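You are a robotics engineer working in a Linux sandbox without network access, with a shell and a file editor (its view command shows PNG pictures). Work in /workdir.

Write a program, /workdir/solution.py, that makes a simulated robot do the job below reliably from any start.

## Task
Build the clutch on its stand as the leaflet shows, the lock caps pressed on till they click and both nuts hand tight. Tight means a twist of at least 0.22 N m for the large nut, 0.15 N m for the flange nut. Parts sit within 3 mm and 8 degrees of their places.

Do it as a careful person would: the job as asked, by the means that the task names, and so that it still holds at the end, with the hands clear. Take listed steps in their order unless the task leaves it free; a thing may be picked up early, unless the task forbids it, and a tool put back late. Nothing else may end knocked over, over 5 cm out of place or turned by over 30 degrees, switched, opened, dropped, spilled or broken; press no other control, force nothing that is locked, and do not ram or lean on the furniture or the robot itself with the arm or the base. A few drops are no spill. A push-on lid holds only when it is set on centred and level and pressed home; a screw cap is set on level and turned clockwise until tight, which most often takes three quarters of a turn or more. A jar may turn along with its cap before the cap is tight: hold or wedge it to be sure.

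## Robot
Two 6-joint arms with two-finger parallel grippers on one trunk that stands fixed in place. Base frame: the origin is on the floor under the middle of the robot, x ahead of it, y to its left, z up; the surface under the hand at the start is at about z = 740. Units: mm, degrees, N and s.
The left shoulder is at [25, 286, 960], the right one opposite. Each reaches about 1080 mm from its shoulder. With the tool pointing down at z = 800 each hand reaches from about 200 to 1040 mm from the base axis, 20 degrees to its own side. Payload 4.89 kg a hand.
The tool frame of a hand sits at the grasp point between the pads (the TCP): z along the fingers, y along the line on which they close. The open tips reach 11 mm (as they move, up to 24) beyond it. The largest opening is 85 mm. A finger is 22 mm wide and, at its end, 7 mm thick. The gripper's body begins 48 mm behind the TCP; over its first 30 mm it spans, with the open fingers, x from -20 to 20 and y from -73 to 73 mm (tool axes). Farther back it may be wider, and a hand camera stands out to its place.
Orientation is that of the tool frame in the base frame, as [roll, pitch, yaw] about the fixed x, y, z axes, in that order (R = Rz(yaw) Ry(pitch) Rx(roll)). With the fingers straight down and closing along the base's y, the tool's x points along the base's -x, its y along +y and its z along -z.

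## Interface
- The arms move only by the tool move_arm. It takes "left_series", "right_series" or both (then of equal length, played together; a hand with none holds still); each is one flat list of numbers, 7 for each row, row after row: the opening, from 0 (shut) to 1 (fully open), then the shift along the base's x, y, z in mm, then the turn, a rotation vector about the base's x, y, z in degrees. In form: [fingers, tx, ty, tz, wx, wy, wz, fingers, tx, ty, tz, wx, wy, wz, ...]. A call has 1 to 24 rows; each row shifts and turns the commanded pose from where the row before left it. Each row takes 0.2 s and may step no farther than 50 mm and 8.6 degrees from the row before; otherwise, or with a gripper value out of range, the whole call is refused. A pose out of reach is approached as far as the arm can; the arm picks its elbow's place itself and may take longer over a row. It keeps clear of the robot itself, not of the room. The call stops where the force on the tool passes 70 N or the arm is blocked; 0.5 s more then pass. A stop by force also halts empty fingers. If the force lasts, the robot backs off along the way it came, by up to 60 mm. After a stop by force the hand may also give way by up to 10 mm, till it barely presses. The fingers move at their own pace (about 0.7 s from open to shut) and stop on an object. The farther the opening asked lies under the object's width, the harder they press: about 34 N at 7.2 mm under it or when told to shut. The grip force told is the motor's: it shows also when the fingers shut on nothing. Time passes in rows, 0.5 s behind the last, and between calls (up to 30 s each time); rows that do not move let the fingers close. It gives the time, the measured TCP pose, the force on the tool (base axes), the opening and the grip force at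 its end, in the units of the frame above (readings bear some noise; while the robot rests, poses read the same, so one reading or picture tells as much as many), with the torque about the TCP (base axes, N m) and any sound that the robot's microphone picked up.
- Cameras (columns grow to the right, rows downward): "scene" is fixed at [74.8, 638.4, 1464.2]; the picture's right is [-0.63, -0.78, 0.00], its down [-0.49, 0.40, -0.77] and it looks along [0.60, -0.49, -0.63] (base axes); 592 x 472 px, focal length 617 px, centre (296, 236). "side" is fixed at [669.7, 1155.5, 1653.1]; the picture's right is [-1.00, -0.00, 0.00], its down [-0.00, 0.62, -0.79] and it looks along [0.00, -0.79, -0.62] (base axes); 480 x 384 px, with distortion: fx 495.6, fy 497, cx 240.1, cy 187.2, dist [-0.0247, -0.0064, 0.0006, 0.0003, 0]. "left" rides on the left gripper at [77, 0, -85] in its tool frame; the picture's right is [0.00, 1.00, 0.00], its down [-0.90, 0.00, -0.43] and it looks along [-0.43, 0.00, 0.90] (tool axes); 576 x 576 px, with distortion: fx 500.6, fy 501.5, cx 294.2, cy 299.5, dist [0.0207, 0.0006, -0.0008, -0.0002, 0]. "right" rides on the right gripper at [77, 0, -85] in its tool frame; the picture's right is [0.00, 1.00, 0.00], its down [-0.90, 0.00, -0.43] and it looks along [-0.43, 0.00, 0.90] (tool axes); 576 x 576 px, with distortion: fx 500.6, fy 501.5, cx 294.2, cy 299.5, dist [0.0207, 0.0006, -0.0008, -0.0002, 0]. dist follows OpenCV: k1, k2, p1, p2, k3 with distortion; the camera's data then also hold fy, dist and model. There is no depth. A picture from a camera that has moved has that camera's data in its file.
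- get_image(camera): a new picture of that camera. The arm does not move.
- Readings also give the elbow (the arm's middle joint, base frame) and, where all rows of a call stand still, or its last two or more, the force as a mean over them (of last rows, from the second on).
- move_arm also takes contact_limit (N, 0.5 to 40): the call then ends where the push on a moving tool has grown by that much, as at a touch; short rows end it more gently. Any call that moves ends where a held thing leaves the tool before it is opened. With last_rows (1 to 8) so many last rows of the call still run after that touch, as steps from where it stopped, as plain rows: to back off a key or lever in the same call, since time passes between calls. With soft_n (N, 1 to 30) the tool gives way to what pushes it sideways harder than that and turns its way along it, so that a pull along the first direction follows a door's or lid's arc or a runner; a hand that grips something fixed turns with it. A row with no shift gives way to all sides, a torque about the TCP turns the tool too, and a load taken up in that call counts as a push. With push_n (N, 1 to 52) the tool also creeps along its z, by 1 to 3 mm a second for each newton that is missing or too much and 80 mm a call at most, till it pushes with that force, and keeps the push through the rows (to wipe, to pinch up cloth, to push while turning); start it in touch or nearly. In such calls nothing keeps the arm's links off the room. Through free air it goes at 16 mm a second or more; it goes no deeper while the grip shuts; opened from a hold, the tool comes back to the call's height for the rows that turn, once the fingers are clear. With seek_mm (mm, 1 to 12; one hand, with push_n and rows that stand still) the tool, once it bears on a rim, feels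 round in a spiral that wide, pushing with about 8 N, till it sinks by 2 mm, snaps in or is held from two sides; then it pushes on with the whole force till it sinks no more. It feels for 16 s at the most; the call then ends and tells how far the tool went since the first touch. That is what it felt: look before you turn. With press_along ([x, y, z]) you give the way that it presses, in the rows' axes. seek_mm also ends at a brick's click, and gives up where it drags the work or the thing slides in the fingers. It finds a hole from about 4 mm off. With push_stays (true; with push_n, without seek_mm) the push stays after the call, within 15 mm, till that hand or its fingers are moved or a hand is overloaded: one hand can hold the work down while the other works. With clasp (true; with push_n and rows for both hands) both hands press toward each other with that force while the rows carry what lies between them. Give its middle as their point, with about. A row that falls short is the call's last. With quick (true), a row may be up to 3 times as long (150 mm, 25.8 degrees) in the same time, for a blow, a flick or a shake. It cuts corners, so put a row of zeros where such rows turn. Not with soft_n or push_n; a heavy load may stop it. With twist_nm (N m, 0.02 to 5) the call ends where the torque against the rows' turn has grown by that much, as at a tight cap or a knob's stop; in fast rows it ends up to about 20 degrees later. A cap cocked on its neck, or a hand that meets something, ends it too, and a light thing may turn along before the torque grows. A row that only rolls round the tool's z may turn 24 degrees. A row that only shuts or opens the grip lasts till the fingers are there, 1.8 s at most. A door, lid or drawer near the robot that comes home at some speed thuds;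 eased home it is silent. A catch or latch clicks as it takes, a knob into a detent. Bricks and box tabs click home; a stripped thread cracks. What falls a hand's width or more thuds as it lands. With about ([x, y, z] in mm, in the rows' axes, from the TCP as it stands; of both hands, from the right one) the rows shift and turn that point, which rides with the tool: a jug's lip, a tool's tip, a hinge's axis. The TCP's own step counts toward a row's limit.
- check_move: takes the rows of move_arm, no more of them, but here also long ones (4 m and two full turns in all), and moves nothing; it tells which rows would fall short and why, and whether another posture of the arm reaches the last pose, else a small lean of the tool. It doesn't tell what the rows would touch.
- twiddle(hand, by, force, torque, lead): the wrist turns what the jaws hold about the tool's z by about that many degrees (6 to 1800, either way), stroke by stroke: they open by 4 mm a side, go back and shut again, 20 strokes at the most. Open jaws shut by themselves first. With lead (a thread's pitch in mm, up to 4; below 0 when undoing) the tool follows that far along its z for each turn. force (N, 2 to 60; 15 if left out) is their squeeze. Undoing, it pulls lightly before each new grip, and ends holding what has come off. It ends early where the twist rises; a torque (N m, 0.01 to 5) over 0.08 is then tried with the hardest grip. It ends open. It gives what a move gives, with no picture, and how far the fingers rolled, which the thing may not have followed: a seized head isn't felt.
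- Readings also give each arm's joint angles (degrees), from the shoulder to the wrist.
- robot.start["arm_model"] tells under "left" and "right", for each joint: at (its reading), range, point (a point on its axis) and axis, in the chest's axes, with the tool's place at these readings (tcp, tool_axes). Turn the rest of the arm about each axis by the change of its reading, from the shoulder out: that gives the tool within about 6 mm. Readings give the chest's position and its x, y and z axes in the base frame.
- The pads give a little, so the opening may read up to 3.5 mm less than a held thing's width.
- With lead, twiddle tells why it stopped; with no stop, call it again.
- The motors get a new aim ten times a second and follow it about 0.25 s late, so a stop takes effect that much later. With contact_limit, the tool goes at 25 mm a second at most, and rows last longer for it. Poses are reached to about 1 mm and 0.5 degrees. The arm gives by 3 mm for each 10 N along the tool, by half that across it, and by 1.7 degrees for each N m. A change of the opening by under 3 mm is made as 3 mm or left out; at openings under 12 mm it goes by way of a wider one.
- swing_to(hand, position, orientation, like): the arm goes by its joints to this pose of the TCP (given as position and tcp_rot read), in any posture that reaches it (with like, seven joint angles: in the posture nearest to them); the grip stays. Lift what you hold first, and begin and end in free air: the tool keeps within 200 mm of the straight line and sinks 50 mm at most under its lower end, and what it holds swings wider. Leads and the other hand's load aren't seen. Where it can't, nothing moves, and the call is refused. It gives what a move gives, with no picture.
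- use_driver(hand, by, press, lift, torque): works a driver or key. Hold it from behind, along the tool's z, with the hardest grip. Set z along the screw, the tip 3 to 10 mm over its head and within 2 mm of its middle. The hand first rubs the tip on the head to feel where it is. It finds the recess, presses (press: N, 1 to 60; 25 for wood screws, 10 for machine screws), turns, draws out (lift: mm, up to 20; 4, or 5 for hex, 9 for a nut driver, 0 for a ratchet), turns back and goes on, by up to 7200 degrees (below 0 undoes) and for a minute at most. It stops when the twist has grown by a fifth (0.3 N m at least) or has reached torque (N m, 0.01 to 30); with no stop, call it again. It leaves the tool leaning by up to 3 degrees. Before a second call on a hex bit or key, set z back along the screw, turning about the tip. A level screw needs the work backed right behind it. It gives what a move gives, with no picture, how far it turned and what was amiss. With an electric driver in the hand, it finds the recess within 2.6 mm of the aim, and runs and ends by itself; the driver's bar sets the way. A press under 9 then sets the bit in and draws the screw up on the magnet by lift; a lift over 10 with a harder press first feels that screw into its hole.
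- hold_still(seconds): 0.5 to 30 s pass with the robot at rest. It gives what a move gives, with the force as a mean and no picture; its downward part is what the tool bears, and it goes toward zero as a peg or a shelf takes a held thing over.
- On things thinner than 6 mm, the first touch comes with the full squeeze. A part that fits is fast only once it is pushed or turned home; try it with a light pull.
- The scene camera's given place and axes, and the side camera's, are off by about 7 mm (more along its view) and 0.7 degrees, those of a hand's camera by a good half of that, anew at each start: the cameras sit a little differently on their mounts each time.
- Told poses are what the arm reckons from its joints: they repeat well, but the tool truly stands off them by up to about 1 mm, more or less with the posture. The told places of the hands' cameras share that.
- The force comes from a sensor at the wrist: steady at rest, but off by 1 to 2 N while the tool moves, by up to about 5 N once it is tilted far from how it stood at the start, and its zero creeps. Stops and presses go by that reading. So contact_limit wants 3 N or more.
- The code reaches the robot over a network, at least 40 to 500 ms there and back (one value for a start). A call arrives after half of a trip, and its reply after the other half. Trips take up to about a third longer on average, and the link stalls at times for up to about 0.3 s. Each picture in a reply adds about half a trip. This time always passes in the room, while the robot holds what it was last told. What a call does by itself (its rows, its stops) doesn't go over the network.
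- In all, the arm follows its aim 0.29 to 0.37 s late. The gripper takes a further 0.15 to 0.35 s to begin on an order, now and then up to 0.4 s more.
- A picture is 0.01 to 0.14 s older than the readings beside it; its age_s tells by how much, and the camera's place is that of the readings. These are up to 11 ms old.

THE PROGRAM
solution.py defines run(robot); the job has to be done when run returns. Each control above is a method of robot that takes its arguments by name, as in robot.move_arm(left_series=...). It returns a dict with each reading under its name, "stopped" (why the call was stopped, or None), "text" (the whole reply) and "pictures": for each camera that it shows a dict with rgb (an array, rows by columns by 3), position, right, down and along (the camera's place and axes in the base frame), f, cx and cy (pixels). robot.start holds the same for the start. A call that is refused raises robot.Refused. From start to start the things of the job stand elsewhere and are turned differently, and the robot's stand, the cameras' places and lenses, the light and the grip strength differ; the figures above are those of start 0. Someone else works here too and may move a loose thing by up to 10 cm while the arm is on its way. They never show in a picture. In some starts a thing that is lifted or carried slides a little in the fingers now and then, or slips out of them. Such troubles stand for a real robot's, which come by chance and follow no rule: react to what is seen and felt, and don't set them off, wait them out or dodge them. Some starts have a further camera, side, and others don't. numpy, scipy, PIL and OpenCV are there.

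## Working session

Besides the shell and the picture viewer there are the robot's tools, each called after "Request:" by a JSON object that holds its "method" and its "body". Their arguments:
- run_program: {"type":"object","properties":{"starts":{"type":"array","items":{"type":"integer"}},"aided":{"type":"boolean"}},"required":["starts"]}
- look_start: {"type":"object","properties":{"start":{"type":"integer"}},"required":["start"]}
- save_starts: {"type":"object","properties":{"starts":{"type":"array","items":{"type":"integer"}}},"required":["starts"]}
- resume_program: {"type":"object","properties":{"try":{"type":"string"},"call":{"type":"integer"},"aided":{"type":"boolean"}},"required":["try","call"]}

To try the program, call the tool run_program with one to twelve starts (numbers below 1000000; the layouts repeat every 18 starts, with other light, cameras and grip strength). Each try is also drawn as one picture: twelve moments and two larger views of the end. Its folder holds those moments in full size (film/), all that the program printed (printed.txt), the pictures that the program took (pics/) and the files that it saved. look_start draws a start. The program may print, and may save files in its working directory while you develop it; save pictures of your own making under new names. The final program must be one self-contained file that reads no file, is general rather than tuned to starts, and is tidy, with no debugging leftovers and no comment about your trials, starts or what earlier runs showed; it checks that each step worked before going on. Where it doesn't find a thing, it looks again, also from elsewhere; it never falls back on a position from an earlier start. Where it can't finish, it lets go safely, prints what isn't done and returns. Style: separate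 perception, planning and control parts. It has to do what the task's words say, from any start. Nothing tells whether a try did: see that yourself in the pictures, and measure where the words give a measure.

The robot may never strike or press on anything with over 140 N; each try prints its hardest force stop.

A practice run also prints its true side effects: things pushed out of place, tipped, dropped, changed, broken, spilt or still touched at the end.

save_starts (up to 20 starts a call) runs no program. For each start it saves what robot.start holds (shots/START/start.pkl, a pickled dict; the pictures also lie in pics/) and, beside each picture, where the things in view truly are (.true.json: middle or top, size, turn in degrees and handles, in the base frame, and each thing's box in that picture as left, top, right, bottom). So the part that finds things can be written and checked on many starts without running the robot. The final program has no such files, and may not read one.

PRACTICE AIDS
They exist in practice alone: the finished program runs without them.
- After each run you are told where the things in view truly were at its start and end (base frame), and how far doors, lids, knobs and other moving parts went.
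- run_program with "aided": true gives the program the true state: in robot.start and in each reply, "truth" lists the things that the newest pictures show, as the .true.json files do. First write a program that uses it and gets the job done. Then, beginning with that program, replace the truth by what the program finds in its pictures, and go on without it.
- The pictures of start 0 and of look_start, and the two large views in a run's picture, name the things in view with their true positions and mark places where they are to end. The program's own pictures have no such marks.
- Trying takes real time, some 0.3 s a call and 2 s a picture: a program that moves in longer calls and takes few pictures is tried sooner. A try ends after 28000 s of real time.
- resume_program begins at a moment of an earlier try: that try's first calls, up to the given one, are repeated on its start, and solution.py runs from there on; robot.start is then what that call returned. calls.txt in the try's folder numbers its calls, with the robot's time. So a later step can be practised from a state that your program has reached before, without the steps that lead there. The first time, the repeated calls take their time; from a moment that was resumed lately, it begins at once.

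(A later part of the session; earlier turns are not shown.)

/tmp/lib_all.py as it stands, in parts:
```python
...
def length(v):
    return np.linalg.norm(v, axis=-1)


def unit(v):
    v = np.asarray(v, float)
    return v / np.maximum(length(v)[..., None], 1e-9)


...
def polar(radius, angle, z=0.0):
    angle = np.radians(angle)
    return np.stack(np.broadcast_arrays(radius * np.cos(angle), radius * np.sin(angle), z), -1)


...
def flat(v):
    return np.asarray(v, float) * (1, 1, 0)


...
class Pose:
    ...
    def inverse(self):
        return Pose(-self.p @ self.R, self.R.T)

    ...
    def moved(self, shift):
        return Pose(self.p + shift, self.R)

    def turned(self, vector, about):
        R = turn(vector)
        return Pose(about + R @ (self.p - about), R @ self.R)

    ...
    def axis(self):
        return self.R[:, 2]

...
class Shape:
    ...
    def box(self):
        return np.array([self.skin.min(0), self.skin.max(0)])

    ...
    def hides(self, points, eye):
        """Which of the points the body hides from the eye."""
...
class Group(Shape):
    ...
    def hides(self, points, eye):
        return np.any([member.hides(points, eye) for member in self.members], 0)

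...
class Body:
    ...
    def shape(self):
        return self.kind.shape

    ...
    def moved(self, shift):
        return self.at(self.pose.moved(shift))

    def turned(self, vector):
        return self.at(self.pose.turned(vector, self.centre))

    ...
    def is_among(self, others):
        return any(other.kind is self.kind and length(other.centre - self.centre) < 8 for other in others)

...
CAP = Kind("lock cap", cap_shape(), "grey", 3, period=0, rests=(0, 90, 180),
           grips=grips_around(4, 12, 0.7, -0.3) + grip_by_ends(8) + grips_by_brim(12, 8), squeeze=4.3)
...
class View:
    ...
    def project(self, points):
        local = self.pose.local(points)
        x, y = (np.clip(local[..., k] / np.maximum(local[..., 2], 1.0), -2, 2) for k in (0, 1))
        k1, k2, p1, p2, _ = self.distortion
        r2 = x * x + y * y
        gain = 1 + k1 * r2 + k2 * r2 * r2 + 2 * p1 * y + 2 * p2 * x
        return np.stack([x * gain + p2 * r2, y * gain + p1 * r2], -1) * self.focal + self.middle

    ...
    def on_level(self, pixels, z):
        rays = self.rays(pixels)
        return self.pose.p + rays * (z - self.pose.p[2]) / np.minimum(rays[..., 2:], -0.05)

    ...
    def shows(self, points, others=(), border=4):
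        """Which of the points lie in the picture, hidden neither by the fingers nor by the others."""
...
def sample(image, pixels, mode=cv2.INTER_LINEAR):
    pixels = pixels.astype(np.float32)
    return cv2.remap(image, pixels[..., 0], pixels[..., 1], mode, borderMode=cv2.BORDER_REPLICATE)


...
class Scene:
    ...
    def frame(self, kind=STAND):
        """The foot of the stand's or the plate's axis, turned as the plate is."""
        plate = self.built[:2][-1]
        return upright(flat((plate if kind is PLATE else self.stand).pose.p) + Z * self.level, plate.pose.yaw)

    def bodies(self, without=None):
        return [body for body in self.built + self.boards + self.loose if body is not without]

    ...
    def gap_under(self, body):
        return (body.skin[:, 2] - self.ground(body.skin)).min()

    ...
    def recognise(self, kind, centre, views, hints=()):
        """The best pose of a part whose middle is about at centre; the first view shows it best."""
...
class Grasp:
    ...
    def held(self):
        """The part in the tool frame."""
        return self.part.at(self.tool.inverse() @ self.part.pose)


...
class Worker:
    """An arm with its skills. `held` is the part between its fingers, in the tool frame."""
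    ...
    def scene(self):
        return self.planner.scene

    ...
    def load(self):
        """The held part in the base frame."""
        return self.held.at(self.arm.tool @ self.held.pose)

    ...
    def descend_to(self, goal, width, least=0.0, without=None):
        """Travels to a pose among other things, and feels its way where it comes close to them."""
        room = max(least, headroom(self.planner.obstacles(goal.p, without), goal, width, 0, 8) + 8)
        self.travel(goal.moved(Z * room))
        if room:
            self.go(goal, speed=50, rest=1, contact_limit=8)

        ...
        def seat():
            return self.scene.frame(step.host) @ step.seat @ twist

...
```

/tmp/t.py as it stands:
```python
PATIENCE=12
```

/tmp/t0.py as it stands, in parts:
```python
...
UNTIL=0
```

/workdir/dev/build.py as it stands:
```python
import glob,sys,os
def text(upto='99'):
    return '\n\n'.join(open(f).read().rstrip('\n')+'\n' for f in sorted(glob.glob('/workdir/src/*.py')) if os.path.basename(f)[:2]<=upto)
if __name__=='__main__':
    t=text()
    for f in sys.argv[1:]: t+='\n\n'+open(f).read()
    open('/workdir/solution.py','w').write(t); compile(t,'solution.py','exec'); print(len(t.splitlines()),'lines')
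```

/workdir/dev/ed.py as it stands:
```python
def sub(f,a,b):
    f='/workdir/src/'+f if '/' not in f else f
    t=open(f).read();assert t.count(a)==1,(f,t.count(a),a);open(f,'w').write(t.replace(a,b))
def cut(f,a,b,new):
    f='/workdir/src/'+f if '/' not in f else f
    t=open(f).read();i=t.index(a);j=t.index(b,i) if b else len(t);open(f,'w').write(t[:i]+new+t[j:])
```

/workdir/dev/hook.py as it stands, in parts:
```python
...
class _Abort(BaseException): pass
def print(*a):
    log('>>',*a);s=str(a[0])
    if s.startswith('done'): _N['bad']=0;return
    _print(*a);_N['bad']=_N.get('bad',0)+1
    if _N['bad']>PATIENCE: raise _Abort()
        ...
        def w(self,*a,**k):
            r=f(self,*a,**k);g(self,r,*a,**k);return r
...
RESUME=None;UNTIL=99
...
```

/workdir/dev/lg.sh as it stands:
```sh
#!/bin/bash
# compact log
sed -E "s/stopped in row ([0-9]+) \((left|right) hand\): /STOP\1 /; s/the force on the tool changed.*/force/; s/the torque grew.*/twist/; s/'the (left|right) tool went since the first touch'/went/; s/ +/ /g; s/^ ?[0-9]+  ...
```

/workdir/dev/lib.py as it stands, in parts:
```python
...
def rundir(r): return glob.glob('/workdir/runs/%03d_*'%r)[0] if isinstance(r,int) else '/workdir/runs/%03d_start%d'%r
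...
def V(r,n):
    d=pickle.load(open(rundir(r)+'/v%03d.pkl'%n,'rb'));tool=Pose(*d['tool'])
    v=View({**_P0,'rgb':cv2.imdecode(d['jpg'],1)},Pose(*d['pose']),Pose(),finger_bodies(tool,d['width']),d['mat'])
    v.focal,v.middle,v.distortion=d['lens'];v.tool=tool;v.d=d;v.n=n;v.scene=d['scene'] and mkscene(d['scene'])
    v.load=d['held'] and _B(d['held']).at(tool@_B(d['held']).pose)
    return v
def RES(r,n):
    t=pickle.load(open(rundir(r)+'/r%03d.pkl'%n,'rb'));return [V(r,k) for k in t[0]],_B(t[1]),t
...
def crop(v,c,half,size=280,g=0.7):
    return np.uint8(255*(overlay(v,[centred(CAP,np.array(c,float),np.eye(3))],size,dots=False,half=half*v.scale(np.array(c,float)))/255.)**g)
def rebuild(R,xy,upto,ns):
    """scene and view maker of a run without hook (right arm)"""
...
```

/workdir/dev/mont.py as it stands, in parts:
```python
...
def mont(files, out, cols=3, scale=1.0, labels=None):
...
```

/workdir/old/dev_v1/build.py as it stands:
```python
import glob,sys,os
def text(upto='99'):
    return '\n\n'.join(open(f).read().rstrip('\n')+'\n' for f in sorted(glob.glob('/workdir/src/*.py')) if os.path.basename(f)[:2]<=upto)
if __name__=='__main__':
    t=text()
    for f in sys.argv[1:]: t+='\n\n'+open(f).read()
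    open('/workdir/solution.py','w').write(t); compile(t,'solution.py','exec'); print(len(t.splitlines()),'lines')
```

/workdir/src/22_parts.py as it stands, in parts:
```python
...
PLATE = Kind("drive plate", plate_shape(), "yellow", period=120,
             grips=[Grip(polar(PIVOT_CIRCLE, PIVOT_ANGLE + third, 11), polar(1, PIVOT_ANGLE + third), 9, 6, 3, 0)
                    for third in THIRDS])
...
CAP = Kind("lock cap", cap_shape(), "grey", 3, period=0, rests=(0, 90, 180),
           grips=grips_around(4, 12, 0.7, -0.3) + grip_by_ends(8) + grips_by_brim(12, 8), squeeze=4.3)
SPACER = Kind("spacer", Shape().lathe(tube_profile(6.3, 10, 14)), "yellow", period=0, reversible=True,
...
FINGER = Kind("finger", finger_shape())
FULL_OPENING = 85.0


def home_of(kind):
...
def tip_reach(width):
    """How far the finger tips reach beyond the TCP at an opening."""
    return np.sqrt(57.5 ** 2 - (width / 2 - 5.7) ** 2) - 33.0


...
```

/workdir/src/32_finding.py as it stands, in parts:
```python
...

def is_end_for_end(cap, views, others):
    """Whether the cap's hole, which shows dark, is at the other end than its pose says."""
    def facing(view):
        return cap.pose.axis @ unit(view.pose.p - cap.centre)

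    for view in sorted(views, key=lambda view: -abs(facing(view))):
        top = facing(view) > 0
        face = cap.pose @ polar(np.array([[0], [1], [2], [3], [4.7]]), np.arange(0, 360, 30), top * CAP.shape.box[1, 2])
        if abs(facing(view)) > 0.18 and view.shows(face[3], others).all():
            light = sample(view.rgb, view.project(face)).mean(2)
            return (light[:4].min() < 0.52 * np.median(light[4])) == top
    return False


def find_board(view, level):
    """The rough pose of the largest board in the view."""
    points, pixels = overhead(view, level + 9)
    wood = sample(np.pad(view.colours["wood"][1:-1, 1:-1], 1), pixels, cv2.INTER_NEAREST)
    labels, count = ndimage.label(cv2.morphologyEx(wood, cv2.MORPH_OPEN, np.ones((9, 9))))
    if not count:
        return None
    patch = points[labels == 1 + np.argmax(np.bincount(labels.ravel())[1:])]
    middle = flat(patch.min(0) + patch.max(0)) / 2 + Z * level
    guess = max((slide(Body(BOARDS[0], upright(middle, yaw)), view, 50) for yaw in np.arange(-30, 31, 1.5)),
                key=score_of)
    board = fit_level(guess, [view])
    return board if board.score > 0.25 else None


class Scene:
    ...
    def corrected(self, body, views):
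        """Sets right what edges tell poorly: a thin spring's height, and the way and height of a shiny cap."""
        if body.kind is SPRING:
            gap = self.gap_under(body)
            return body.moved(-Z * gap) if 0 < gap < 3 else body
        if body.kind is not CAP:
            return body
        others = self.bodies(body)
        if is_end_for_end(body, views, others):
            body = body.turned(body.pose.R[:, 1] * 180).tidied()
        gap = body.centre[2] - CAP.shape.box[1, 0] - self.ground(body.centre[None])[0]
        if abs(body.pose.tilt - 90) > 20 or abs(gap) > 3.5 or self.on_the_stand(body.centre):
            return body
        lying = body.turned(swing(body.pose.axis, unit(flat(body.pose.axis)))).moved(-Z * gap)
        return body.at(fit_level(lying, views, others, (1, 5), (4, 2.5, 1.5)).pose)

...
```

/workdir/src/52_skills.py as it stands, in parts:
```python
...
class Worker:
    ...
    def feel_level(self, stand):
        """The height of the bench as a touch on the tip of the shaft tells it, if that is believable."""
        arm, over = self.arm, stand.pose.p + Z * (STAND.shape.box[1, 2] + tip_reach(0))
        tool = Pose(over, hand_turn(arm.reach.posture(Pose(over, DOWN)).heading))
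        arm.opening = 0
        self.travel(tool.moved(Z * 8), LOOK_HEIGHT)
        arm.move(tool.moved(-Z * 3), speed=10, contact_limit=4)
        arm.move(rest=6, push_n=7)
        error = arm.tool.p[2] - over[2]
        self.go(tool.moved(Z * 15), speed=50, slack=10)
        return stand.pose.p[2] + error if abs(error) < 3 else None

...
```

View /workdir/view/a.png

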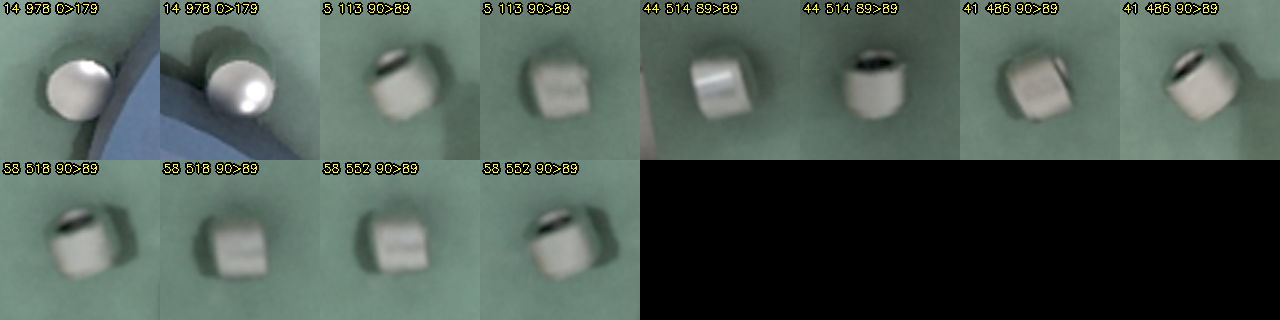

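```bash
cd /workdir; cat > /tmp/b.py <<'EOF'
from lib import *
def vals(cap,views,others):
    out=[]
    for view in views:
        f=cap.pose.axis@unit(view.pose.p-cap.centre);top=f>0
        face = cap.pose @ polar(np.array([[0], [1], [2], [3], [4.7]]), np.arange(0, 360, 30), top * 8)
        if abs(f)>0.18 and view.shows(face[3],others).all():
            light = sample(view.rgb, view.project(face)).mean(2)
            out.append((round(float(f),2),round(float(light[:4].min()/np.median(light[4])),2),round(float(light[:3].min()/np.median(light[4])),2)))
    return sorted(out,key=lambda o:-abs(o[0]))
rows=[]
for f in('up','lying2'):
    for R,n in pickle.load(open('/tmp/%s.pkl'%f,'rb')):
        if R[0]==33:
            sc,view=rebuild((33,67),(732,-18),12,(449,452));vs=[view(487),view(489)]
            from scipy.optimize import least_squares
            c=least_squares(lambda p:np.concatenate([v.project(p)-v.middle for v in vs]),[700,-300,750]).x
            b=sc.recognise(CAP,c,vs)
        else: vs,b,t=RES(R,n);sc=vs[0].scene
        rows.append((f,vals(b,vs,sc.bodies()),R,n,round(b.pose.tilt),round(float(b.score),2),round(float(sc.gap_under(b)),1)))
for r in sorted(rows,key=lambda r:(r[0],min([v[1] for v in r[1]]+[9]))):
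    if min([v[1] for v in r[1]]+[9])<0.76 or not r[1]: print(*r)
EOF
dev/py /tmp/b.py
```

```text
lying2 [(-0.21, 0.01, 0.01)] (32, 59) 483 81 0.59 -2.8
lying2 [(0.42, 0.05, 0.05)] (27, 44) 514 90 0.52 -1.0
lying2 [(-0.42, 0.05, 0.05)] (27, 44) 548 90 0.52 0.3
lying2 [(-0.33, 0.12, 0.14), (-0.19, 0.57, 0.57)] (32, 59) 471 90 0.58 -2.2
lying2 [(-0.43, 0.12, 0.17)] (32, 64) 532 90 0.56 0.4
lying2 [(0.33, 0.14, 0.2), (0.19, 0.69, 0.73)] (28, 41) 486 90 0.57 -1.6
lying2 [(-0.4, 0.15, 0.15)] (32, 58) 514 90 0.53 0.7
lying2 [(0.39, 0.18, 0.32)] (32, 58) 552 90 0.52 -0.5
lying2 [(0.41, 0.21, 0.21)] (32, 58) 518 90 0.55 -1.9
lying2 [(-0.38, 0.29, 0.4)] (26, 5) 109 90 0.47 -1.2
lying2 [(0.39, 0.32, 0.41)] (26, 5) 113 90 0.52 -1.4
lying2 [] (25, 9) 126 90 0.56 -1.8
lying2 [] (26, 10) 157 90 0.62 -0.8
lying2 [] (26, 13) 88 90 0.59 0.7
lying2 [] (28, 41) 530 90 0.62 0.1
lying2 [] (28, 52) 435 90 0.57 -1.4
lying2 [] (30, 45) 457 96 0.53 -2.7
lying2 [] (30, 49) 459 90 0.61 0.2
lying2 [] (30, 53) 457 93 0.52 -1.7
lying2 [] (32, 64) 475 90 0.56 -1.7
lying2 [] (32, 64) 518 90 0.56 3.1
up [(-0.9, 0.22, 0.22), (-0.9, 0.3, 0.3)] (30, 49) 407 180 0.71 0.9
up [(-0.9, 0.26, 0.26), (-0.9, 0.32, 0.32)] (26, 13) 73 180 0.67 1.1
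up [(0.93, 0.26, 0.26), (0.92, 0.28, 0.28)] (33, 67) 487 5 0.54 0.7
up [(-0.91, 0.32, 0.32), (-0.9, 0.27, 0.27)] (28, 41) 508 180 0.69 0.3
up [(-0.9, 0.29, 0.29), (-0.9, 0.28, 0.28)] (32, 59) 454 180 0.69 0.5
up [(-0.91, 0.29, 0.29), (-0.91, 0.34, 0.34)] (26, 5) 92 180 0.71 0.2
up [(-0.9, 0.31, 0.31), (-0.9, 0.33, 0.33)] (28, 41) 469 180 0.69 0.7
up [(-0.91, 0.44, 0.44), (-0.9, 0.32, 0.32)] (32, 68) 432 178 0.65 1.4
up [(-0.91, 0.37, 0.37), (-0.9, 0.37, 0.37)] (32, 58) 497 180 0.64 0.4
up [(-0.91, 0.37, 0.37), (-0.9, 0.39, 0.39)] (32, 58) 535 180 0.67 0.5
up [(0.9, 0.62, 0.79), (0.9, 0.49, 0.65)] (24, 14) 978 0 0.59 -0.3
up [(0.95, 0.72, 0.72), (0.93, 0.66, 0.66)] (32, 64) 443 0 0.7 0.7
up [(0.9, 0.7, 0.78), (0.9, 0.72, 0.72)] (28, 56) 480 0 0.71 -0.1
up [(0.9, 0.7, 0.76), (0.9, 0.76, 0.76)] (30, 46) 458 0 0.69 0.8
up [(0.9, 0.74, 0.8), (0.9, 0.79, 0.82)] (32, 64) 412 0 0.69 0.6
up [(0.91, 0.75, 0.75), (0.9, 0.77, 0.77)] (27, 44) 450 0 0.72 -0.4
up [] (24, 14) 440 0 0.69 0.0
up [] (24, 14) 471 0 0.77 -0.2
up [] (26, 10) 174 0 0.82 -0.6
up [] (26, 13) 103 0 0.74 0.7
up [] (26, 13) 122 0 0.68 0.4
up [] (26, 5) 134 0 0.77 -0.1
up [] (27, 44) 531 180 0.6 0.6
up [] (27, 44) 569 0 0.74 -0.2
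up [] (28, 36) 394 0 0.71 -0.2
up [] (28, 40) 400 0 0.68 0.3
up [] (28, 40) 447 0 0.76 0.0
up [] (28, 41) 546 0 0.77 0.4
up [] (28, 41) 623 0 0.71 -0.4
up [] (28, 52) 450 0 0.79 0.6
up [] (28, 56) 449 0 0.75 -0.6
up [] (30, 45) 473 0 0.75 -0.2
up [] (30, 47) 430 0 0.75 -0.1
up [] (30, 49) 475 0 0.76 0.3
up [] (30, 53) 472 0 0.73 -0.7
```

```bash
cd /workdir; cat > /tmp/e.py <<'EOF'
from ed import *
cut('32_finding.py','def is_end_for_end','def find_board','''def is_end_for_end(cap, views, others):
    """Whether the cap's hole, which shows dark, is at the other end than its pose says."""
    vote = 0.0
    for view in views:
        facing = cap.pose.axis @ unit(view.pose.p - cap.centre)
        face = cap.pose @ polar(np.c_[[0, 1, 2, 4.7]], np.arange(0, 360, 30), (facing > 0) * CAP.shape.box[1, 2])
        if abs(facing) > 0.18 and view.shows(face[2], others).all():
            light = sample(view.rgb, view.project(face)).mean(2)
            vote += facing * (0.55 - light[:3].min() / np.median(light[3]))
    return vote > 0


''')
sub('52_skills.py','STAND.shape.box[1, 2] + tip_reach(0))','STAND.shape.box[1, 2] + tip_reach(0) - TIP_GIVE)')
sub('22_parts.py','FULL_OPENING = 85.0\n','FULL_OPENING = 85.0\nTIP_GIVE = 0.3  # of the shut fingers under a light push\n')
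EOF
dev/py /tmp/e.py
cat > /tmp/b.py <<'EOF'
from lib import *
for R,n in [((27,44),531),((28,40),400),((30,53),472),((26,13),103),((28,41),530),((32,64),475),((30,49),459)]:
    vs,b,t=RES(R,n);sc=vs[0].scene
    for v in vs:
        f=b.pose.axis@unit(v.pose.p-b.centre);face=b.pose@polar(2,np.arange(0,360,30),(f>0)*8)
        print(R,n,v.d['why'],'%.2f'%f,[(o.kind.name,round(o.score,2),o.centre-b.centre) for o in [*v.fingers,*sc.bodies()] if o.hides(face,v.pose.p).any()])
EOF
dev/py /tmp/b.py
```

```text
(27, 44) 531 ['look_at', 'inspect'] -0.90 [('lock cap', 1.0, array([-1.2 ,  3.43,  0.87]))]
(27, 44) 531 ['look_at', 'inspect'] -0.90 [('lock cap', 1.0, array([-1.2 ,  3.43,  0.87]))]
(28, 40) 400 ['look_at', 'inspect'] 0.90 [('lock cap', np.float64(0.7), array([ 0.33, -0.07,  0.52]))]
(28, 40) 400 ['look_at', 'inspect'] 0.90 [('lock cap', np.float64(0.7), array([ 0.33, -0.07,  0.52]))]
(30, 53) 472 ['look_at', 'inspect'] 0.90 [('lock cap', 1.0, array([-1.11, -5.  ,  2.73]))]
(30, 53) 472 ['look_at', 'inspect'] 0.90 [('lock cap', 1.0, array([-1.11, -5.  ,  2.73]))]
(26, 13) 103 ['look_at', 'inspect'] 0.90 [('lock cap', 1.0, array([-1.35,  1.2 ,  2.38]))]
(26, 13) 103 ['look_at', 'inspect'] 0.90 [('lock cap', 1.0, array([-1.35,  1.2 ,  2.38]))]
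(28, 41) 530 ['look_at', 'inspect'] -0.02 []
(28, 41) 530 ['look_at', 'inspect'] 0.43 [('lock cap', 1.0, array([ 0.92,  1.32, -0.27]))]
(32, 64) 475 ['look_at', 'inspect'] -0.38 [('shoe parts board', np.float64(0.71), array([-107.68, -144.93,    6.6 ]))]
(32, 64) 475 ['look_at', 'inspect'] -0.14 []
(30, 49) 459 ['look_at', 'inspect'] -0.38 [('lock cap', np.float64(0.61), array([ 0.13,  0.18, -0.29]))]
(30, 49) 459 ['look_at', 'inspect'] -0.13 [('lock cap', np.float64(0.61), array([ 0.13,  0.18, -0.29]))]
```

```bash
cd /workdir; cat > /tmp/e.py <<'EOF'
from ed import *
sub('32_finding.py','''        others = self.bodies(body)
        if is_end''','''        others = [other for other in self.bodies() if not body.is_among([other])]
        if is_end''')
EOF
dev/py /tmp/e.py
cat > /tmp/b.py <<'EOF'
from lib import *
for f in('up','lying2'):
    L=pickle.load(open('/tmp/%s.pkl'%f,'rb'));out=[]
    for R,n in L:
        if R[0]==33: continue
        vs,b,t=RES(R,n);sc=vs[0].scene;c=sc.corrected(b,vs)
        fl=c.pose.axis@b.pose.axis<0
        if fl: out.append((R,n,round(b.pose.tilt),round(c.pose.tilt)))
    print(f,len(L),out)
EOF
dev/py /tmp/b.py; cd dev; python3 build.py hook.py /tmp/t.py
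```

```text
up 97 []
lying2 22 [((26, 5), 113, 90, 90), ((27, 44), 514, 90, 90), ((28, 41), 486, 90, 90), ((32, 58), 518, 90, 90), ((32, 58), 552, 90, 90)]
2316 lines
```

Request:
{"method": "run_program", "body": {"starts": [74,67,70]}}

```text
start 74: the program ran to its end; ended at 1652 s after 651 calls; force stops 0; side effects: none; picture: runs/035_start74/film.png
truly, at the start (base frame, mm): clutch stand middle [549.0, -54.0, 787.0], turned -73.0 degrees; drive plate middle [632.0, 198.0, 777.0], turned -90.0 degrees; clutch drum middle [662.0, 361.0, 771.0], turned -114.0 degrees; retaining ring middle [480.0, 377.0, 754.0], turned 57.0 degrees; brass spacer middle [619.0, 68.0, 747.0], turned 68.0 degrees; thick washer middle [450.0, 230.0, 761.0], turned -90.0 degrees; clutch shoe middle [636.0, -238.0, 762.0], turned -90.0 degrees; rubber damper middle [690.0, -181.0, 746.0], turned -67.0 degrees; clutch spring middle [494.0, -469.0, 753.0], turned 33.0 degrees; clutch shoe middle [670.0, -296.0, 762.0], turned 83.0 degrees; rubber damper middle [538.0, -269.0, 755.0], turned -124.0 degrees; clutch spring middle [572.0, -338.0, 753.0], turned -107.0 degrees; clutch shoe middle [625.0, -507.0, 753.0], turned -104.0 degrees; rubber damper middle [616.0, -428.0, 755.0], turned -25.0 degrees; clutch spring middle [421.0, -193.0, 753.0], turned -142.0 degrees; large nut middle [532.0, 193.0, 754.0], turned -35.0 degrees
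truly, at the end (base frame, mm): clutch stand middle [549.0, -54.0, 787.0], turned -73.0 degrees; drive plate middle [548.0, -54.0, 788.0], turned -126.0 degrees; clutch drum middle [549.0, -54.0, 798.0], turned 172.0 degrees; retaining ring middle [548.0, -54.0, 799.0], turned -6.0 degrees; brass spacer middle [549.0, -54.0, 795.0], turned 52.0 degrees; thick washer middle [548.0, -54.0, 822.0], turned -133.0 degrees; clutch shoe middle [559.0, -88.0, 790.0], turned -73.0 degrees; clutch spring middle [530.0, -73.0, 799.0], turned 135.0 degrees; clutch shoe middle [514.0, -47.0, 790.0], turned 166.0 degrees; clutch spring middle [541.0, -31.0, 799.0], turned 16.0 degrees; clutch shoe middle [572.0, -28.0, 790.0], turned 46.0 degrees; clutch spring middle [573.0, -60.0, 799.0], turned -104.0 degrees; large nut middle [549.0, -54.0, 782.0], turned 151.0 degrees; flange nut middle [549.0, -54.0, 830.0], turned -149.0 degrees; lock cap middle [523.0, -19.0, 801.0], turned -124.0 degrees; lock cap middle [531.0, -94.0, 801.0], turned -20.0 degrees
  tight at 0.48 N m
  the shoe has slipped from the fingers
  tight at 0.27 N m
the clutch is built

start 67: the program ran to its end; ended at 1482 s after 677 calls; force stops 0; side effects: none; picture: runs/035_start67/film.png
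truly, at the start (base frame, mm): clutch stand middle [732.0, -18.0, 787.0], turned -168.0 degrees; drive plate middle [819.0, 252.0, 777.0], turned -89.0 degrees; clutch drum middle [817.0, 396.0, 771.0], turned -89.0 degrees; retaining ring middle [623.0, 404.0, 754.0], turned -18.0 degrees; brass spacer middle [702.0, 129.0, 747.0], turned -80.0 degrees; thick washer middle [637.0, 281.0, 761.0], turned -89.0 degrees; clutch shoe middle [752.0, -176.0, 762.0], turned -159.0 degrees; rubber damper middle [566.0, -172.0, 755.0], turned 49.0 degrees; clutch spring middle [641.0, -158.0, 753.0], turned 25.0 degrees; clutch shoe middle [861.0, -311.0, 762.0], turned -3.0 degrees; rubber damper middle [817.0, -249.0, 755.0], turned 169.0 degrees; clutch spring middle [609.0, -330.0, 753.0], turned 64.0 degrees; clutch shoe middle [827.0, -469.0, 753.0], turned 156.0 degrees; rubber damper middle [810.0, -356.0, 755.0], turned 25.0 degrees; clutch spring middle [529.0, -320.0, 744.0], turned 70.0 degrees; large nut middle [712.0, 282.0, 754.0], turned -89.0 degrees
truly, at the end (base frame, mm): clutch stand middle [732.0, -18.0, 787.0], turned -168.0 degrees; drive plate middle [732.0, -18.0, 788.0], turned -126.0 degrees; clutch drum middle [732.0, -18.0, 798.0], turned -126.0 degrees; retaining ring middle [732.0, -18.0, 799.0], turned -6.0 degrees; brass spacer middle [732.0, -18.0, 795.0], turned -102.0 degrees; thick washer middle [732.0, -18.0, 822.0], turned -110.0 degrees; clutch shoe middle [697.0, -11.0, 790.0], turned 166.0 degrees; clutch shoe middle [744.0, -52.0, 790.0], turned -74.0 degrees; clutch spring middle [725.0, 7.0, 799.0], turned -163.0 degrees; clutch shoe middle [756.0, 9.0, 790.0], turned 46.0 degrees; clutch spring middle [714.0, -37.0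, 799.0], turned -43.0 degrees; large nut middle [732.0, -18.0, 782.0], turned 31.0 degrees; flange nut middle [732.0, -18.0, 830.0], turned -132.0 degrees; lock cap middle [715.0, -58.0, 801.0], turned 69.0 degrees; shoe parts board middle [708.0, -283.0, 751.0], turned -89.0 degrees
  the arm did not get where it was sent
  tight at 0.37 N m
  the damper is not where it was
  laying the lock cap down anew
  laying the lock cap down anew
  tight at 0.27 N m
the clutch is built

start 70: the program ran to its end; ended at 1559 s after 654 calls; force stops 0; side effects: none; picture: runs/035_start70/film.png
truly, at the start (base frame, mm): clutch stand middle [477.0, -26.0, 787.0], turned 17.0 degrees; drive plate middle [595.0, 254.0, 777.0], turned -97.0 degrees; clutch drum middle [641.0, 402.0, 771.0], turned -162.0 degrees; retaining ring middle [439.0, 448.0, 754.0], turned -84.0 degrees; brass spacer middle [552.0, 105.0, 747.0], turned 7.0 degrees; thick washer middle [418.0, 307.0, 761.0], turned -97.0 degrees; clutch shoe middle [531.0, -181.0, 762.0], turned -108.0 degrees; rubber damper middle [354.0, -133.0, 746.0], turned -116.0 degrees; clutch spring middle [626.0, -153.0, 753.0], turned -128.0 degrees; clutch shoe middle [352.0, -232.0, 762.0], turned 143.0 degrees; rubber damper middle [661.0, -278.0, 746.0], turned -144.0 degrees; clutch spring middle [588.0, -307.0, 753.0], turned 174.0 degrees; clutch shoe middle [587.0, -389.0, 762.0], turned -157.0 degrees; rubber damper middle [522.0, -410.0, 755.0], turned -115.0 degrees; clutch spring middle [362.0, -364.0, 753.0], turned 115.0 degrees; large nut middle [455.0, 342.0, 754.0], turned 49.0 degrees
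truly, at the end (base frame, mm): clutch stand middle [477.0, -26.0, 787.0], turned 17.0 degrees; drive plate middle [477.0, -26.0, 788.0], turned -129.0 degrees; clutch drum middle [477.0, -26.0, 798.0], turned 112.0 degrees; retaining ring middle [477.0, -27.0, 799.0], turned -129.0 degrees; brass spacer middle [477.0, -26.0, 795.0], turned -14.0 degrees; thick washer middle [477.0, -26.0, 822.0], turned -149.0 degrees; clutch shoe middle [486.0, -60.0, 790.0], turned -76.0 degrees; rubber damper middle [510.0, -53.0, 783.0], turned 157.0 degrees; clutch spring middle [458.0, -43.0, 799.0], turned -47.0 degrees; clutch shoe middle [502.0, 0.0, 790.0], turned 44.0 degrees; clutch spring middle [471.0, -1.0, 799.0], turned 16.0 degrees; clutch shoe middle [442.0, -18.0, 790.0], turned 164.0 degrees; clutch spring middle [501.0, -33.0, 799.0], turned 73.0 degrees; large nut middle [477.0, -26.0, 782.0], turned 152.0 degrees; flange nut middle [477.0, -26.0, 830.0], turned -148.0 degrees; lock cap middle [458.0, -65.0, 801.0], turned 44.0 degrees
  tight at 0.38 N m
  the spring has slipped from the fingers
  laying the lock cap down anew
  the drum has slipped from the fingers
  tight at 0.27 N m
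the clutch is built
```

```bash
cd /workdir; W=135 dev/lg.sh 035_start74 | sed -n '/STEP 12/,/STEP 15/p' | grep -v -E "track"; echo; W=150 dev/lg.sh 035_start67 | sed -n '/STEP 0/,/STEP 1 /p'; grep -h -A12 "take lock cap" runs/03[25]_*/log.txt | grep inserted | sed -E 's/ +/ /g' | cut -d' ' -f5- | head -40
```

```text
1013 c404 STEP 12 lock cap
1029 c409 rec [407, 409] lock cap c(516.7 -402.3 752.72) yaw 92.5 tilt 0.0 s 0.68 d [0.06 0.22 -0.07] gap 0.3
1029 c409 take lock cap w 12 gap 10 cost 0.0 spare 1.0 lean 0 yaw -13 held [0. 0.01 23.8 ]
1049 c414 grip 7.7 -> 11.9 [516.18 -403.25 776.85] [-0.5 0. 1.2]
1049 c415 hold 415 s 0.63 moved [-0.33 0.2 -0. ] [0. -0. -0.] w 11.9
1059 c419 hold 419 s 0.57 moved [-0.07 0.05 0. ] [-0. -0. 0.] w 11.9
1065 c422 inserted [-0.29 -0.01 3.84] F [-0.1 0.1 0.8]
1077 c428 rec [426, 428] lock cap c(522.1 -19.1 800.92) yaw 150.8 tilt 0.0 s 0.72 d [0.14 0.26 0.59] gap -5.1
1089 c431 send {'push_n': 16} p [523.18 -19.55 828.85] roll 8.2 F [-4.7 -2.5 17.4] T [-0.13 0.05 0.01] w 0.0 {'heard': 'snap'}
1099 c436 rec [434, 436] lock cap c(522.3 -19.1 800.30) yaw 116.1 tilt 0.0 s 0.72 d [0.12 0.12 -0.03] gap -5.7
1099 c436 STEP 13 lock cap
1111 c440 rec [438, 440] lock cap c(405.8 -446.5 752.56) yaw 52.1 tilt 0.0 s 0.66 d [0.09 -0.54 -0.69] gap 0.1
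1111 c440 take lock cap w 12 gap 10 cost 0.0 spare 1.0 lean 0 yaw -23 held [-0. 0.01 23.8 ]
1128 c445 grip 7.7 -> 11.9 [405.68 -447.55 776.55] [-0.8 0.2 0.9]
1128 c446 hold 446 s 0.60 moved [-0.06 0.13 -0. ] [0. -0. 0.] w 11.9
1138 c450 hold 450 s 0.57 moved [-0.05 0.07 0. ] [0. -0. 0.] w 11.9
1144 c453 inserted [0.11 0.12 3.99] F [-0.2 0.5 0.6]
1156 c459 rec [457, 459] lock cap c(531.3 -94.0 801.28) yaw 149.5 tilt 0.0 s 0.71 d [0.31 -0.06 0.95] gap -4.7
1166 c462 send {'push_n': 16} p [531.88 -93.05 828.55] roll -44.6 F [-4.6 -1.8 17.6] T [-0.08 0.06 -0.01] w 0.0 {'heard': 'snap'}
1177 c467 rec [465, 467] lock cap c(531.0 -94.0 800.01) yaw 138.5 tilt 0.0 s 0.69 d [0.07 0.03 -0.32] gap -6.0
1177 c467 STEP 14 lock cap
1188 c471 rec [469, 471] lock cap c(463.8 -312.7 752.25) yaw 135.7 tilt 0.0 s 0.71 d [-0.18 -0.43 -0.87] gap -0.2
1188 c471 take lock cap w 12 gap 10 cost 0.0 spare 1.0 lean 0 yaw 1 held [0.01 0.01 23.8 ]
1206 c476 grip 7.7 -> 11.6 [463.88 -312.15 775.65] [-0.4 0.9 0.4]
1206 c477 hold 477 s 0.61 moved [-1.29 0.19 -0. ] [0. -0. -0.] w 11.6
1215 c481 hold 481 s 0.56 moved [-0.03 0.07 -0. ] [0. -0. -0.] w 11.6
1221 c484 inserted [0.17 -0.16 4.54] F [0. 0.5 1.8]
1233 c490 rec [488, 490] lock cap c(591.2 -49.1 801.11) yaw 152.9 tilt 0.0 s 0.71 d [-0.03 0.03 0.78] gap -4.9
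1248 c494 send {'push_n': 16} p [589.38 -49.35 828.75] roll 73.7 F [-3.9 -1.4 14.9] T [-0.12 -0.01 0. ] w 0.0 {'heard': 'snap'}
1259 c499 rec [497, 499] lock cap c(591.6 -48.9 799.68) yaw 159.4 tilt 0.0 s 0.74 d [0.28 -0.01 -0.65] gap -6.3
1259 c499 STEP 15 spacer

121 c58 STEP 0 drive plate
135 c62 rec [60, 62] drive plate c(819.5 251.5 775.89) yaw 1.1 tilt 0.0 s 0.69 d [0.45 -0.16 -0.43] gap -3.8
135 c62 take drive plate w 9 gap 10 cost 0.1 spare 3.0 lean 0 yaw 14 held [-0. 43.5 15.39]
146 c67 grip -1.0 -> 8.7 [829.99 209.44 791.82] [0.4 -0.4 0.7]
146 c68 hold 68 s 0.68 moved [-0.32 0.14 -0.51] [-0.2 0.11 0.12] w 8.7
154 c72 hold 72 s 0.62 moved [0.42 -0.08 0.02] [0.41 -0.08 -0.18] w 8.7
154 c72 track [-0.09 -0.04] -0.00
160 c74 send {cl: 6} p [709.89 -55.56 814.02] roll -5.7 F [0.2 -0.2 -2.3] T [-0.06 0.07 0. ] w 8.7 STOP21 force
178 c75 send {'push_n': 10, 'seek_mm': 2.5} p [707.79 -55.46 802.12] roll -3.4 F [1.9 3.8 4.5] T [0.14 -0.08 -0.01] w 8.7 {went: [-2.2, 0.4, -0.6]}
178 c75 inserted [-2.5 1.08 -0.43] F [1.9 3.8 4.5]
182 c77 >> the arm did not get where it was sent
192 c82 track [0.22 0.05] -0.00
192 c82 rec [80, 82] drive plate c(731.9 -18.6 787.68) yaw 73.9 tilt 0.0 s 0.76 d [-0.54 -0.2 0.08] gap -59.2
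192 c82 STEP 1 large nut
[0.02 0.11 3.77] F [0.8 0.9 1.4]
[ 0.37 -0.13 3.97] F [0. 1. 2.7]
[-0.1 0.28 4.37] F [0.5 1.3 0.8]
[0.24 0.03 4.67] F [-0.6 0.1 0.3]
[ 0.2 -0.29 3.78] F [ 0.4 -0.3 0.8]
[-0.11 0.15 3.71] F [-0.1 -0.1 0. ]
[-0.22 0.11 4.13] F [0.2 0. 2.6]
[ 0.13 -0.13 3.95] F [ 0.4 -0.2 0.8]
[ 0.22 -0.01 3.84] F [0.5 0. 0.8]
[ 0.28 -0.13 3.81] F [-0.3 0. 1.9]
[ 0.06 -0.11 4.46] F [-0.2 -0.5 1.3]
[0.31 0.27 3.63] F [0.1 0.4 1.8]
[0.39 0.42 3.79] F [ 0. -0.6 1.4]
[0.23 0.1 3.71] F [ 0.5 -0.6 0.6]
[-0.1 0.24 3.84] F [-0.3 -0.6 1.2]
[ 0.25 -0.14 4.76] F [ 0. -1.6 2. ]
[0.16 0.28 4.24] F [-0.3 -1.8 2.1]
[-0.05 -0.14 4.94] F [-0.6 -2. 3.4]
[0.21 0.15 3.8 ] F [-0.7 0.5 1.4]
[-0.12 -0.7 4.22] F [-0.6 0.2 0.5]
[-0.5 -0.31 3.91] F [-0.4 0.8 1.2]
[ 0.03 -0.14 4.59] F [-0.2 0.3 0.6]
[0.2 0.07 3.91] F [-0.5 0.3 1.1]
[ 0.28 -0.06 4.04] F [0. 0.2 0.3]
[-0.29 -0.01 3.84] F [-0.1 0.1 0.8]
[0.11 0.12 3.99] F [-0.2 0.5 0.6]
[ 0.17 -0.16 4.54] F [0. 0.5 1.8]
```

```bash
cd /workdir; sed -i 's/grips=grips_around(4, 12, 0.7, -0.3)/grips=grips_around(4, 12, 0.3, -0.6)/' src/22_parts.py
cat > /tmp/t1.py <<'EOF'
PATIENCE=14;UNTIL=15;RESUME='035_start74/s12.pkl'
_ins=Worker.insert;_seen=[]
def _i(w,step,twist):
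    if step in _seen: return _ins(w,step,twist)
    _seen.append(step);k=len(_seen)
    f=w.scene.frame(PLATE);seat=f@step.seat@twist
    if k==1: seat=seat.turned(Z*17,f.p).moved(Z*6)
    if k==2: seat=seat.turned(Z*-6,f.p).moved(Z*7)
    if k==3: seat=seat.turned(Z*5,f.p).moved(Z*9)
    t=seat@w.held.pose.inverse();w.descend_to(t,12,least=10)
Worker.insert=_i
EOF
cd dev; python3 build.py hook.py /tmp/t1.py
```

```text
2326 lines
```

Request:
{"method": "resume_program", "body": {"try": "035_start74", "call": 404}}

```text
start 74: the program ran to its end; ended at 1729 s after 205 calls; force stops 0; side effects: none; picture: runs/036_start74/film.png
truly, at the start (base frame, mm): clutch stand middle [549.0, -54.0, 787.0], turned -73.0 degrees; drive plate middle [632.0, 198.0, 777.0], turned -90.0 degrees; clutch drum middle [662.0, 361.0, 771.0], turned -114.0 degrees; retaining ring middle [480.0, 377.0, 754.0], turned 57.0 degrees; brass spacer middle [619.0, 68.0, 747.0], turned 68.0 degrees; thick washer middle [450.0, 230.0, 761.0], turned -90.0 degrees; clutch shoe middle [636.0, -238.0, 762.0], turned -90.0 degrees; rubber damper middle [690.0, -181.0, 746.0], turned -67.0 degrees; clutch spring middle [494.0, -469.0, 753.0], turned 33.0 degrees; clutch shoe middle [670.0, -296.0, 762.0], turned 83.0 degrees; rubber damper middle [538.0, -269.0, 755.0], turned -124.0 degrees; clutch spring middle [572.0, -338.0, 753.0], turned -107.0 degrees; clutch shoe middle [625.0, -507.0, 753.0], turned -104.0 degrees; rubber damper middle [616.0, -428.0, 755.0], turned -25.0 degrees; clutch spring middle [421.0, -193.0, 753.0], turned -142.0 degrees; large nut middle [532.0, 193.0, 754.0], turned -35.0 degrees
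truly, at the end (base frame, mm): clutch stand middle [549.0, -54.0, 787.0], turned -73.0 degrees; drive plate middle [548.0, -54.0, 788.0], turned -126.0 degrees; clutch drum middle [662.0, 361.0, 771.0], turned -114.0 degrees; retaining ring middle [548.0, -54.0, 799.0], turned -6.0 degrees; brass spacer middle [619.0, 68.0, 747.0], turned 68.0 degrees; thick washer middle [450.0, 230.0, 761.0], turned -90.0 degrees; clutch shoe middle [559.0, -88.0, 790.0], turned -73.0 degrees; clutch spring middle [530.0, -73.0, 799.0], turned 135.0 degrees; clutch shoe middle [514.0, -47.0, 790.0], turned 167.0 degrees; clutch spring middle [542.0, -30.0, 799.0], turned 17.0 degrees; clutch shoe middle [572.0, -28.0, 790.0], turned 47.0 degrees; clutch spring middle [573.0, -60.0, 799.0], turned -104.0 degrees; large nut middle [549.0, -54.0, 782.0], turned 151.0 degrees; flange nut middle [401.0, 181.0, 755.0], turned -12.0 degrees; lock cap middle [514.0, -31.0, 801.0], turned -100.0 degrees; lock cap middle [522.0, -88.0, 802.0], turned -148.0 degrees
  the arm did not get where it was sent
  there is no way to take the lock cap
  there is no way to take the lock cap
  there is no way to take the lock cap
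  there is no way to take the lock cap
  there is no way to take the lock cap
  there is no way to take the lock cap
cannot go on: Unfinished('the lock cap would not go on')
not done: lock cap, lock cap, spacer, drum, washer, flange nut
```

```bash
cd /workdir; W=135 dev/lg.sh 036_start74 | grep -v -E "track" | head -42; cat > /tmp/a.py <<'EOF'
from lib import *
R=(36,74);ims=[];lab=[]
ns=sorted(int(f[-7:-4]) for f in glob.glob(rundir(R)+'/v*.pkl'))
for n in ns:
    v=V(R,n)
    if v.d['why'][1] in('look_at_seat','inspect') and length(flat(v.on_level(v.middle,800)-(549,-54,0)))<70 and len(ims)<12: ims.append(crop(v,(535,-54,800),55,300));lab.append('%d %s'%(n,v.d['why'][1]))
mont(ims,'/workdir/view/a.png',4,labels=lab)
EOF
dev/py /tmp/a.py
```

```text
0 c404 STEP 12 lock cap
1028 c409 rec [407, 409] lock cap c(516.8 -402.6 752.23) yaw 102.3 tilt 0.0 s 0.67 d [0.11 -0.12 -0.56] gap -0.2
1028 c409 take lock cap w 12 gap 10 cost 0.0 spare 0.9 lean 0 yaw -18 held [0. 0.01 24.2 ]
1048 c414 grip 7.7 -> 11.9 [516.98 -402.05 776.45] [0. 0.5 1.3]
1048 c415 hold 415 s 0.62 moved [-0.54 0.24 -0. ] [0. -0. -0.] w 11.9
1069 c424 rec [422, 424] lock cap c(519.4 -17.7 797.68) yaw -26.7 tilt 6.3 s 0.31 d [-2.88 1.55 -2.65] gap 0.5
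1194 c454 rec [452, 454] lock cap c(514.4 -30.6 799.49) yaw 154.7 tilt 2.2 s 0.77 d [-0.14 -0.22 -0.27] gap -0.6
1194 c454 take lock cap w 12 gap 4 cost 16.9 spare 0.1 lean 18 yaw -10 held [9.61 0. 26.36]
1212 c459 grip 7.7 -> 9.2 [515.78 -30.75 828.95] [-1.6 -0.6 4.5]
1212 c460 hold 460 s 0.53 moved [-0.08 0.19 0. ] [-0. 0. 0.03] w 9.2
1214 c461 send {cl: 16} p [515.78 -30.75 840.85] roll -41.3 F [-0.7 0.2 -0.1] T [-0.02 -0.11 -0.02] w 7.6 STOP4 the held thing left the
1214 c461 >> the arm did not get where it was sent
1239 c471 rec [469, 471] lock cap c(529.0 -25.7 792.49) yaw 113.6 tilt 90.0 s 0.28 d [6.95 -6.51 -7.85] gap -6.5
1256 c476 rec [474, 476] lock cap c(458.1 16.1 742.89) yaw 59.4 tilt 90.0 s 0.00 d [-3.75 -2.76 -0.96] gap -2.9
1273 c481 rec [479, 481] lock cap c(405.6 -446.5 752.58) yaw 45.6 tilt 0.0 s 0.70 d [0.09 -0.09 -0.31] gap 0.2
1273 c481 take lock cap w 12 gap 10 cost 0.0 spare 0.9 lean 0 yaw -29 held [-0. 0.01 24.2 ]
1295 c486 grip 7.7 -> 11.9 [405.08 -447.55 776.65] [-0.4 0.8 0.2]
1295 c487 hold 487 s 0.63 moved [-0.61 0.21 -0. ] [0. 0. 0.] w 11.9
1306 c491 hold 491 s 0.60 moved [-0.02 0.09 0. ] [-0. -0. 0.] w 11.9
1312 c494 inserted [0.03 -0.08 4.63] F [-0.3 0.3 3.2]
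1323 c500 rec [498, 500] lock cap c(522.3 -19.4 800.69) yaw 155.8 tilt 0.0 s 0.70 d [0.25 -0.06 0.36] gap -5.3
1335 c503 send {'push_n': 16} p [523.18 -20.15 828.65] roll 8.4 F [-4.2 -1.8 15.4] T [-0.16 0.05 0. ] w 0.0 {'heard': 'snap'}
1346 c508 rec [506, 508] lock cap c(522.3 -19.1 799.94) yaw 158.8 tilt 0.0 s 0.72 d [0.17 0.12 -0.4 ] gap -6.1
1346 c508 STEP 13 lock cap
1357 c512 rec [510, 512] lock cap c(463.8 -312.6 752.64) yaw 156.5 tilt 0.0 s 0.69 d [-0.12 -0.18 -0.07] gap 0.2
1357 c512 take lock cap w 12 gap 10 cost 0.0 spare 0.9 lean 0 yaw -8 held [0.01 0. 24.2 ]
1380 c517 grip 7.7 -> 11.9 [464.78 -312.95 776.55] [-0.3 0.6 0.7]
1380 c518 hold 518 s 0.60 moved [-0.2 0.2 0. ] [0. -0. -0.] w 11.9
1400 c527 rec [525, 527] lock cap c(526.6 -95.3 801.09) yaw 121.4 tilt 90.0 s 0.34 d [-4.39 -1.34 0.75] gap -0.7
1524 c557 rec [555, 557] lock cap c(514.5 -31.2 799.28) yaw 136.6 tilt 1.8 s 0.77 d [0.16 -0.17 -0.04] gap -0.7
1524 c557 >> there is no way to take the lock cap
1549 c562 rec [560, 562] lock cap c(526.5 -95.1 801.74) yaw 121.0 tilt 90.0 s 0.35 d [-4.45 -1.19 1.41] gap -0.1
1560 c566 rec [564, 566] lock cap c(514.1 -31.0 799.95) yaw 156.8 tilt 0.0 s 0.48 d [-0.37 0.21 0.67] gap 0.1
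1560 c566 >> there is no way to take the lock cap
1584 c571 rec [569, 571] lock cap c(526.3 -95.5 801.53) yaw 120.4 tilt 90.0 s 0.37 d [-4.46 -1.26 1.2 ] gap -0.3
1595 c575 rec [573, 575] lock cap c(514.3 -31.1 799.60) yaw 154.1 tilt 2.2 s 0.54 d [0.12 -0.1 -0.36] gap -0.5
1595 c575 >> there is no way to take the lock cap
1620 c580 rec [578, 580] lock cap c(526.7 -95.1 800.96) yaw -58.7 tilt 90.0 s 0.36 d [-4.07 -1.12 0.63] gap 18.1
1630 c584 rec [582, 584] lock cap c(514.3 -31.1 799.55) yaw 159.3 tilt 2.1 s 0.54 d [0.03 -0.03 -0.04] gap -0.5
1630 c584 >> there is no way to take the lock cap
1656 c589 rec [587, 589] lock cap c(526.4 -95.1 801.74) yaw 121.0 tilt 90.0 s 0.36 d [-4.33 -1.09 1.41] gap -0.1
1666 c593 rec [591, 593] lock cap c(514.4 -31.2 799.78) yaw 160.5 tilt 5.6 s 0.51 d [0.12 -0.08 0.23] gap -0.6
```

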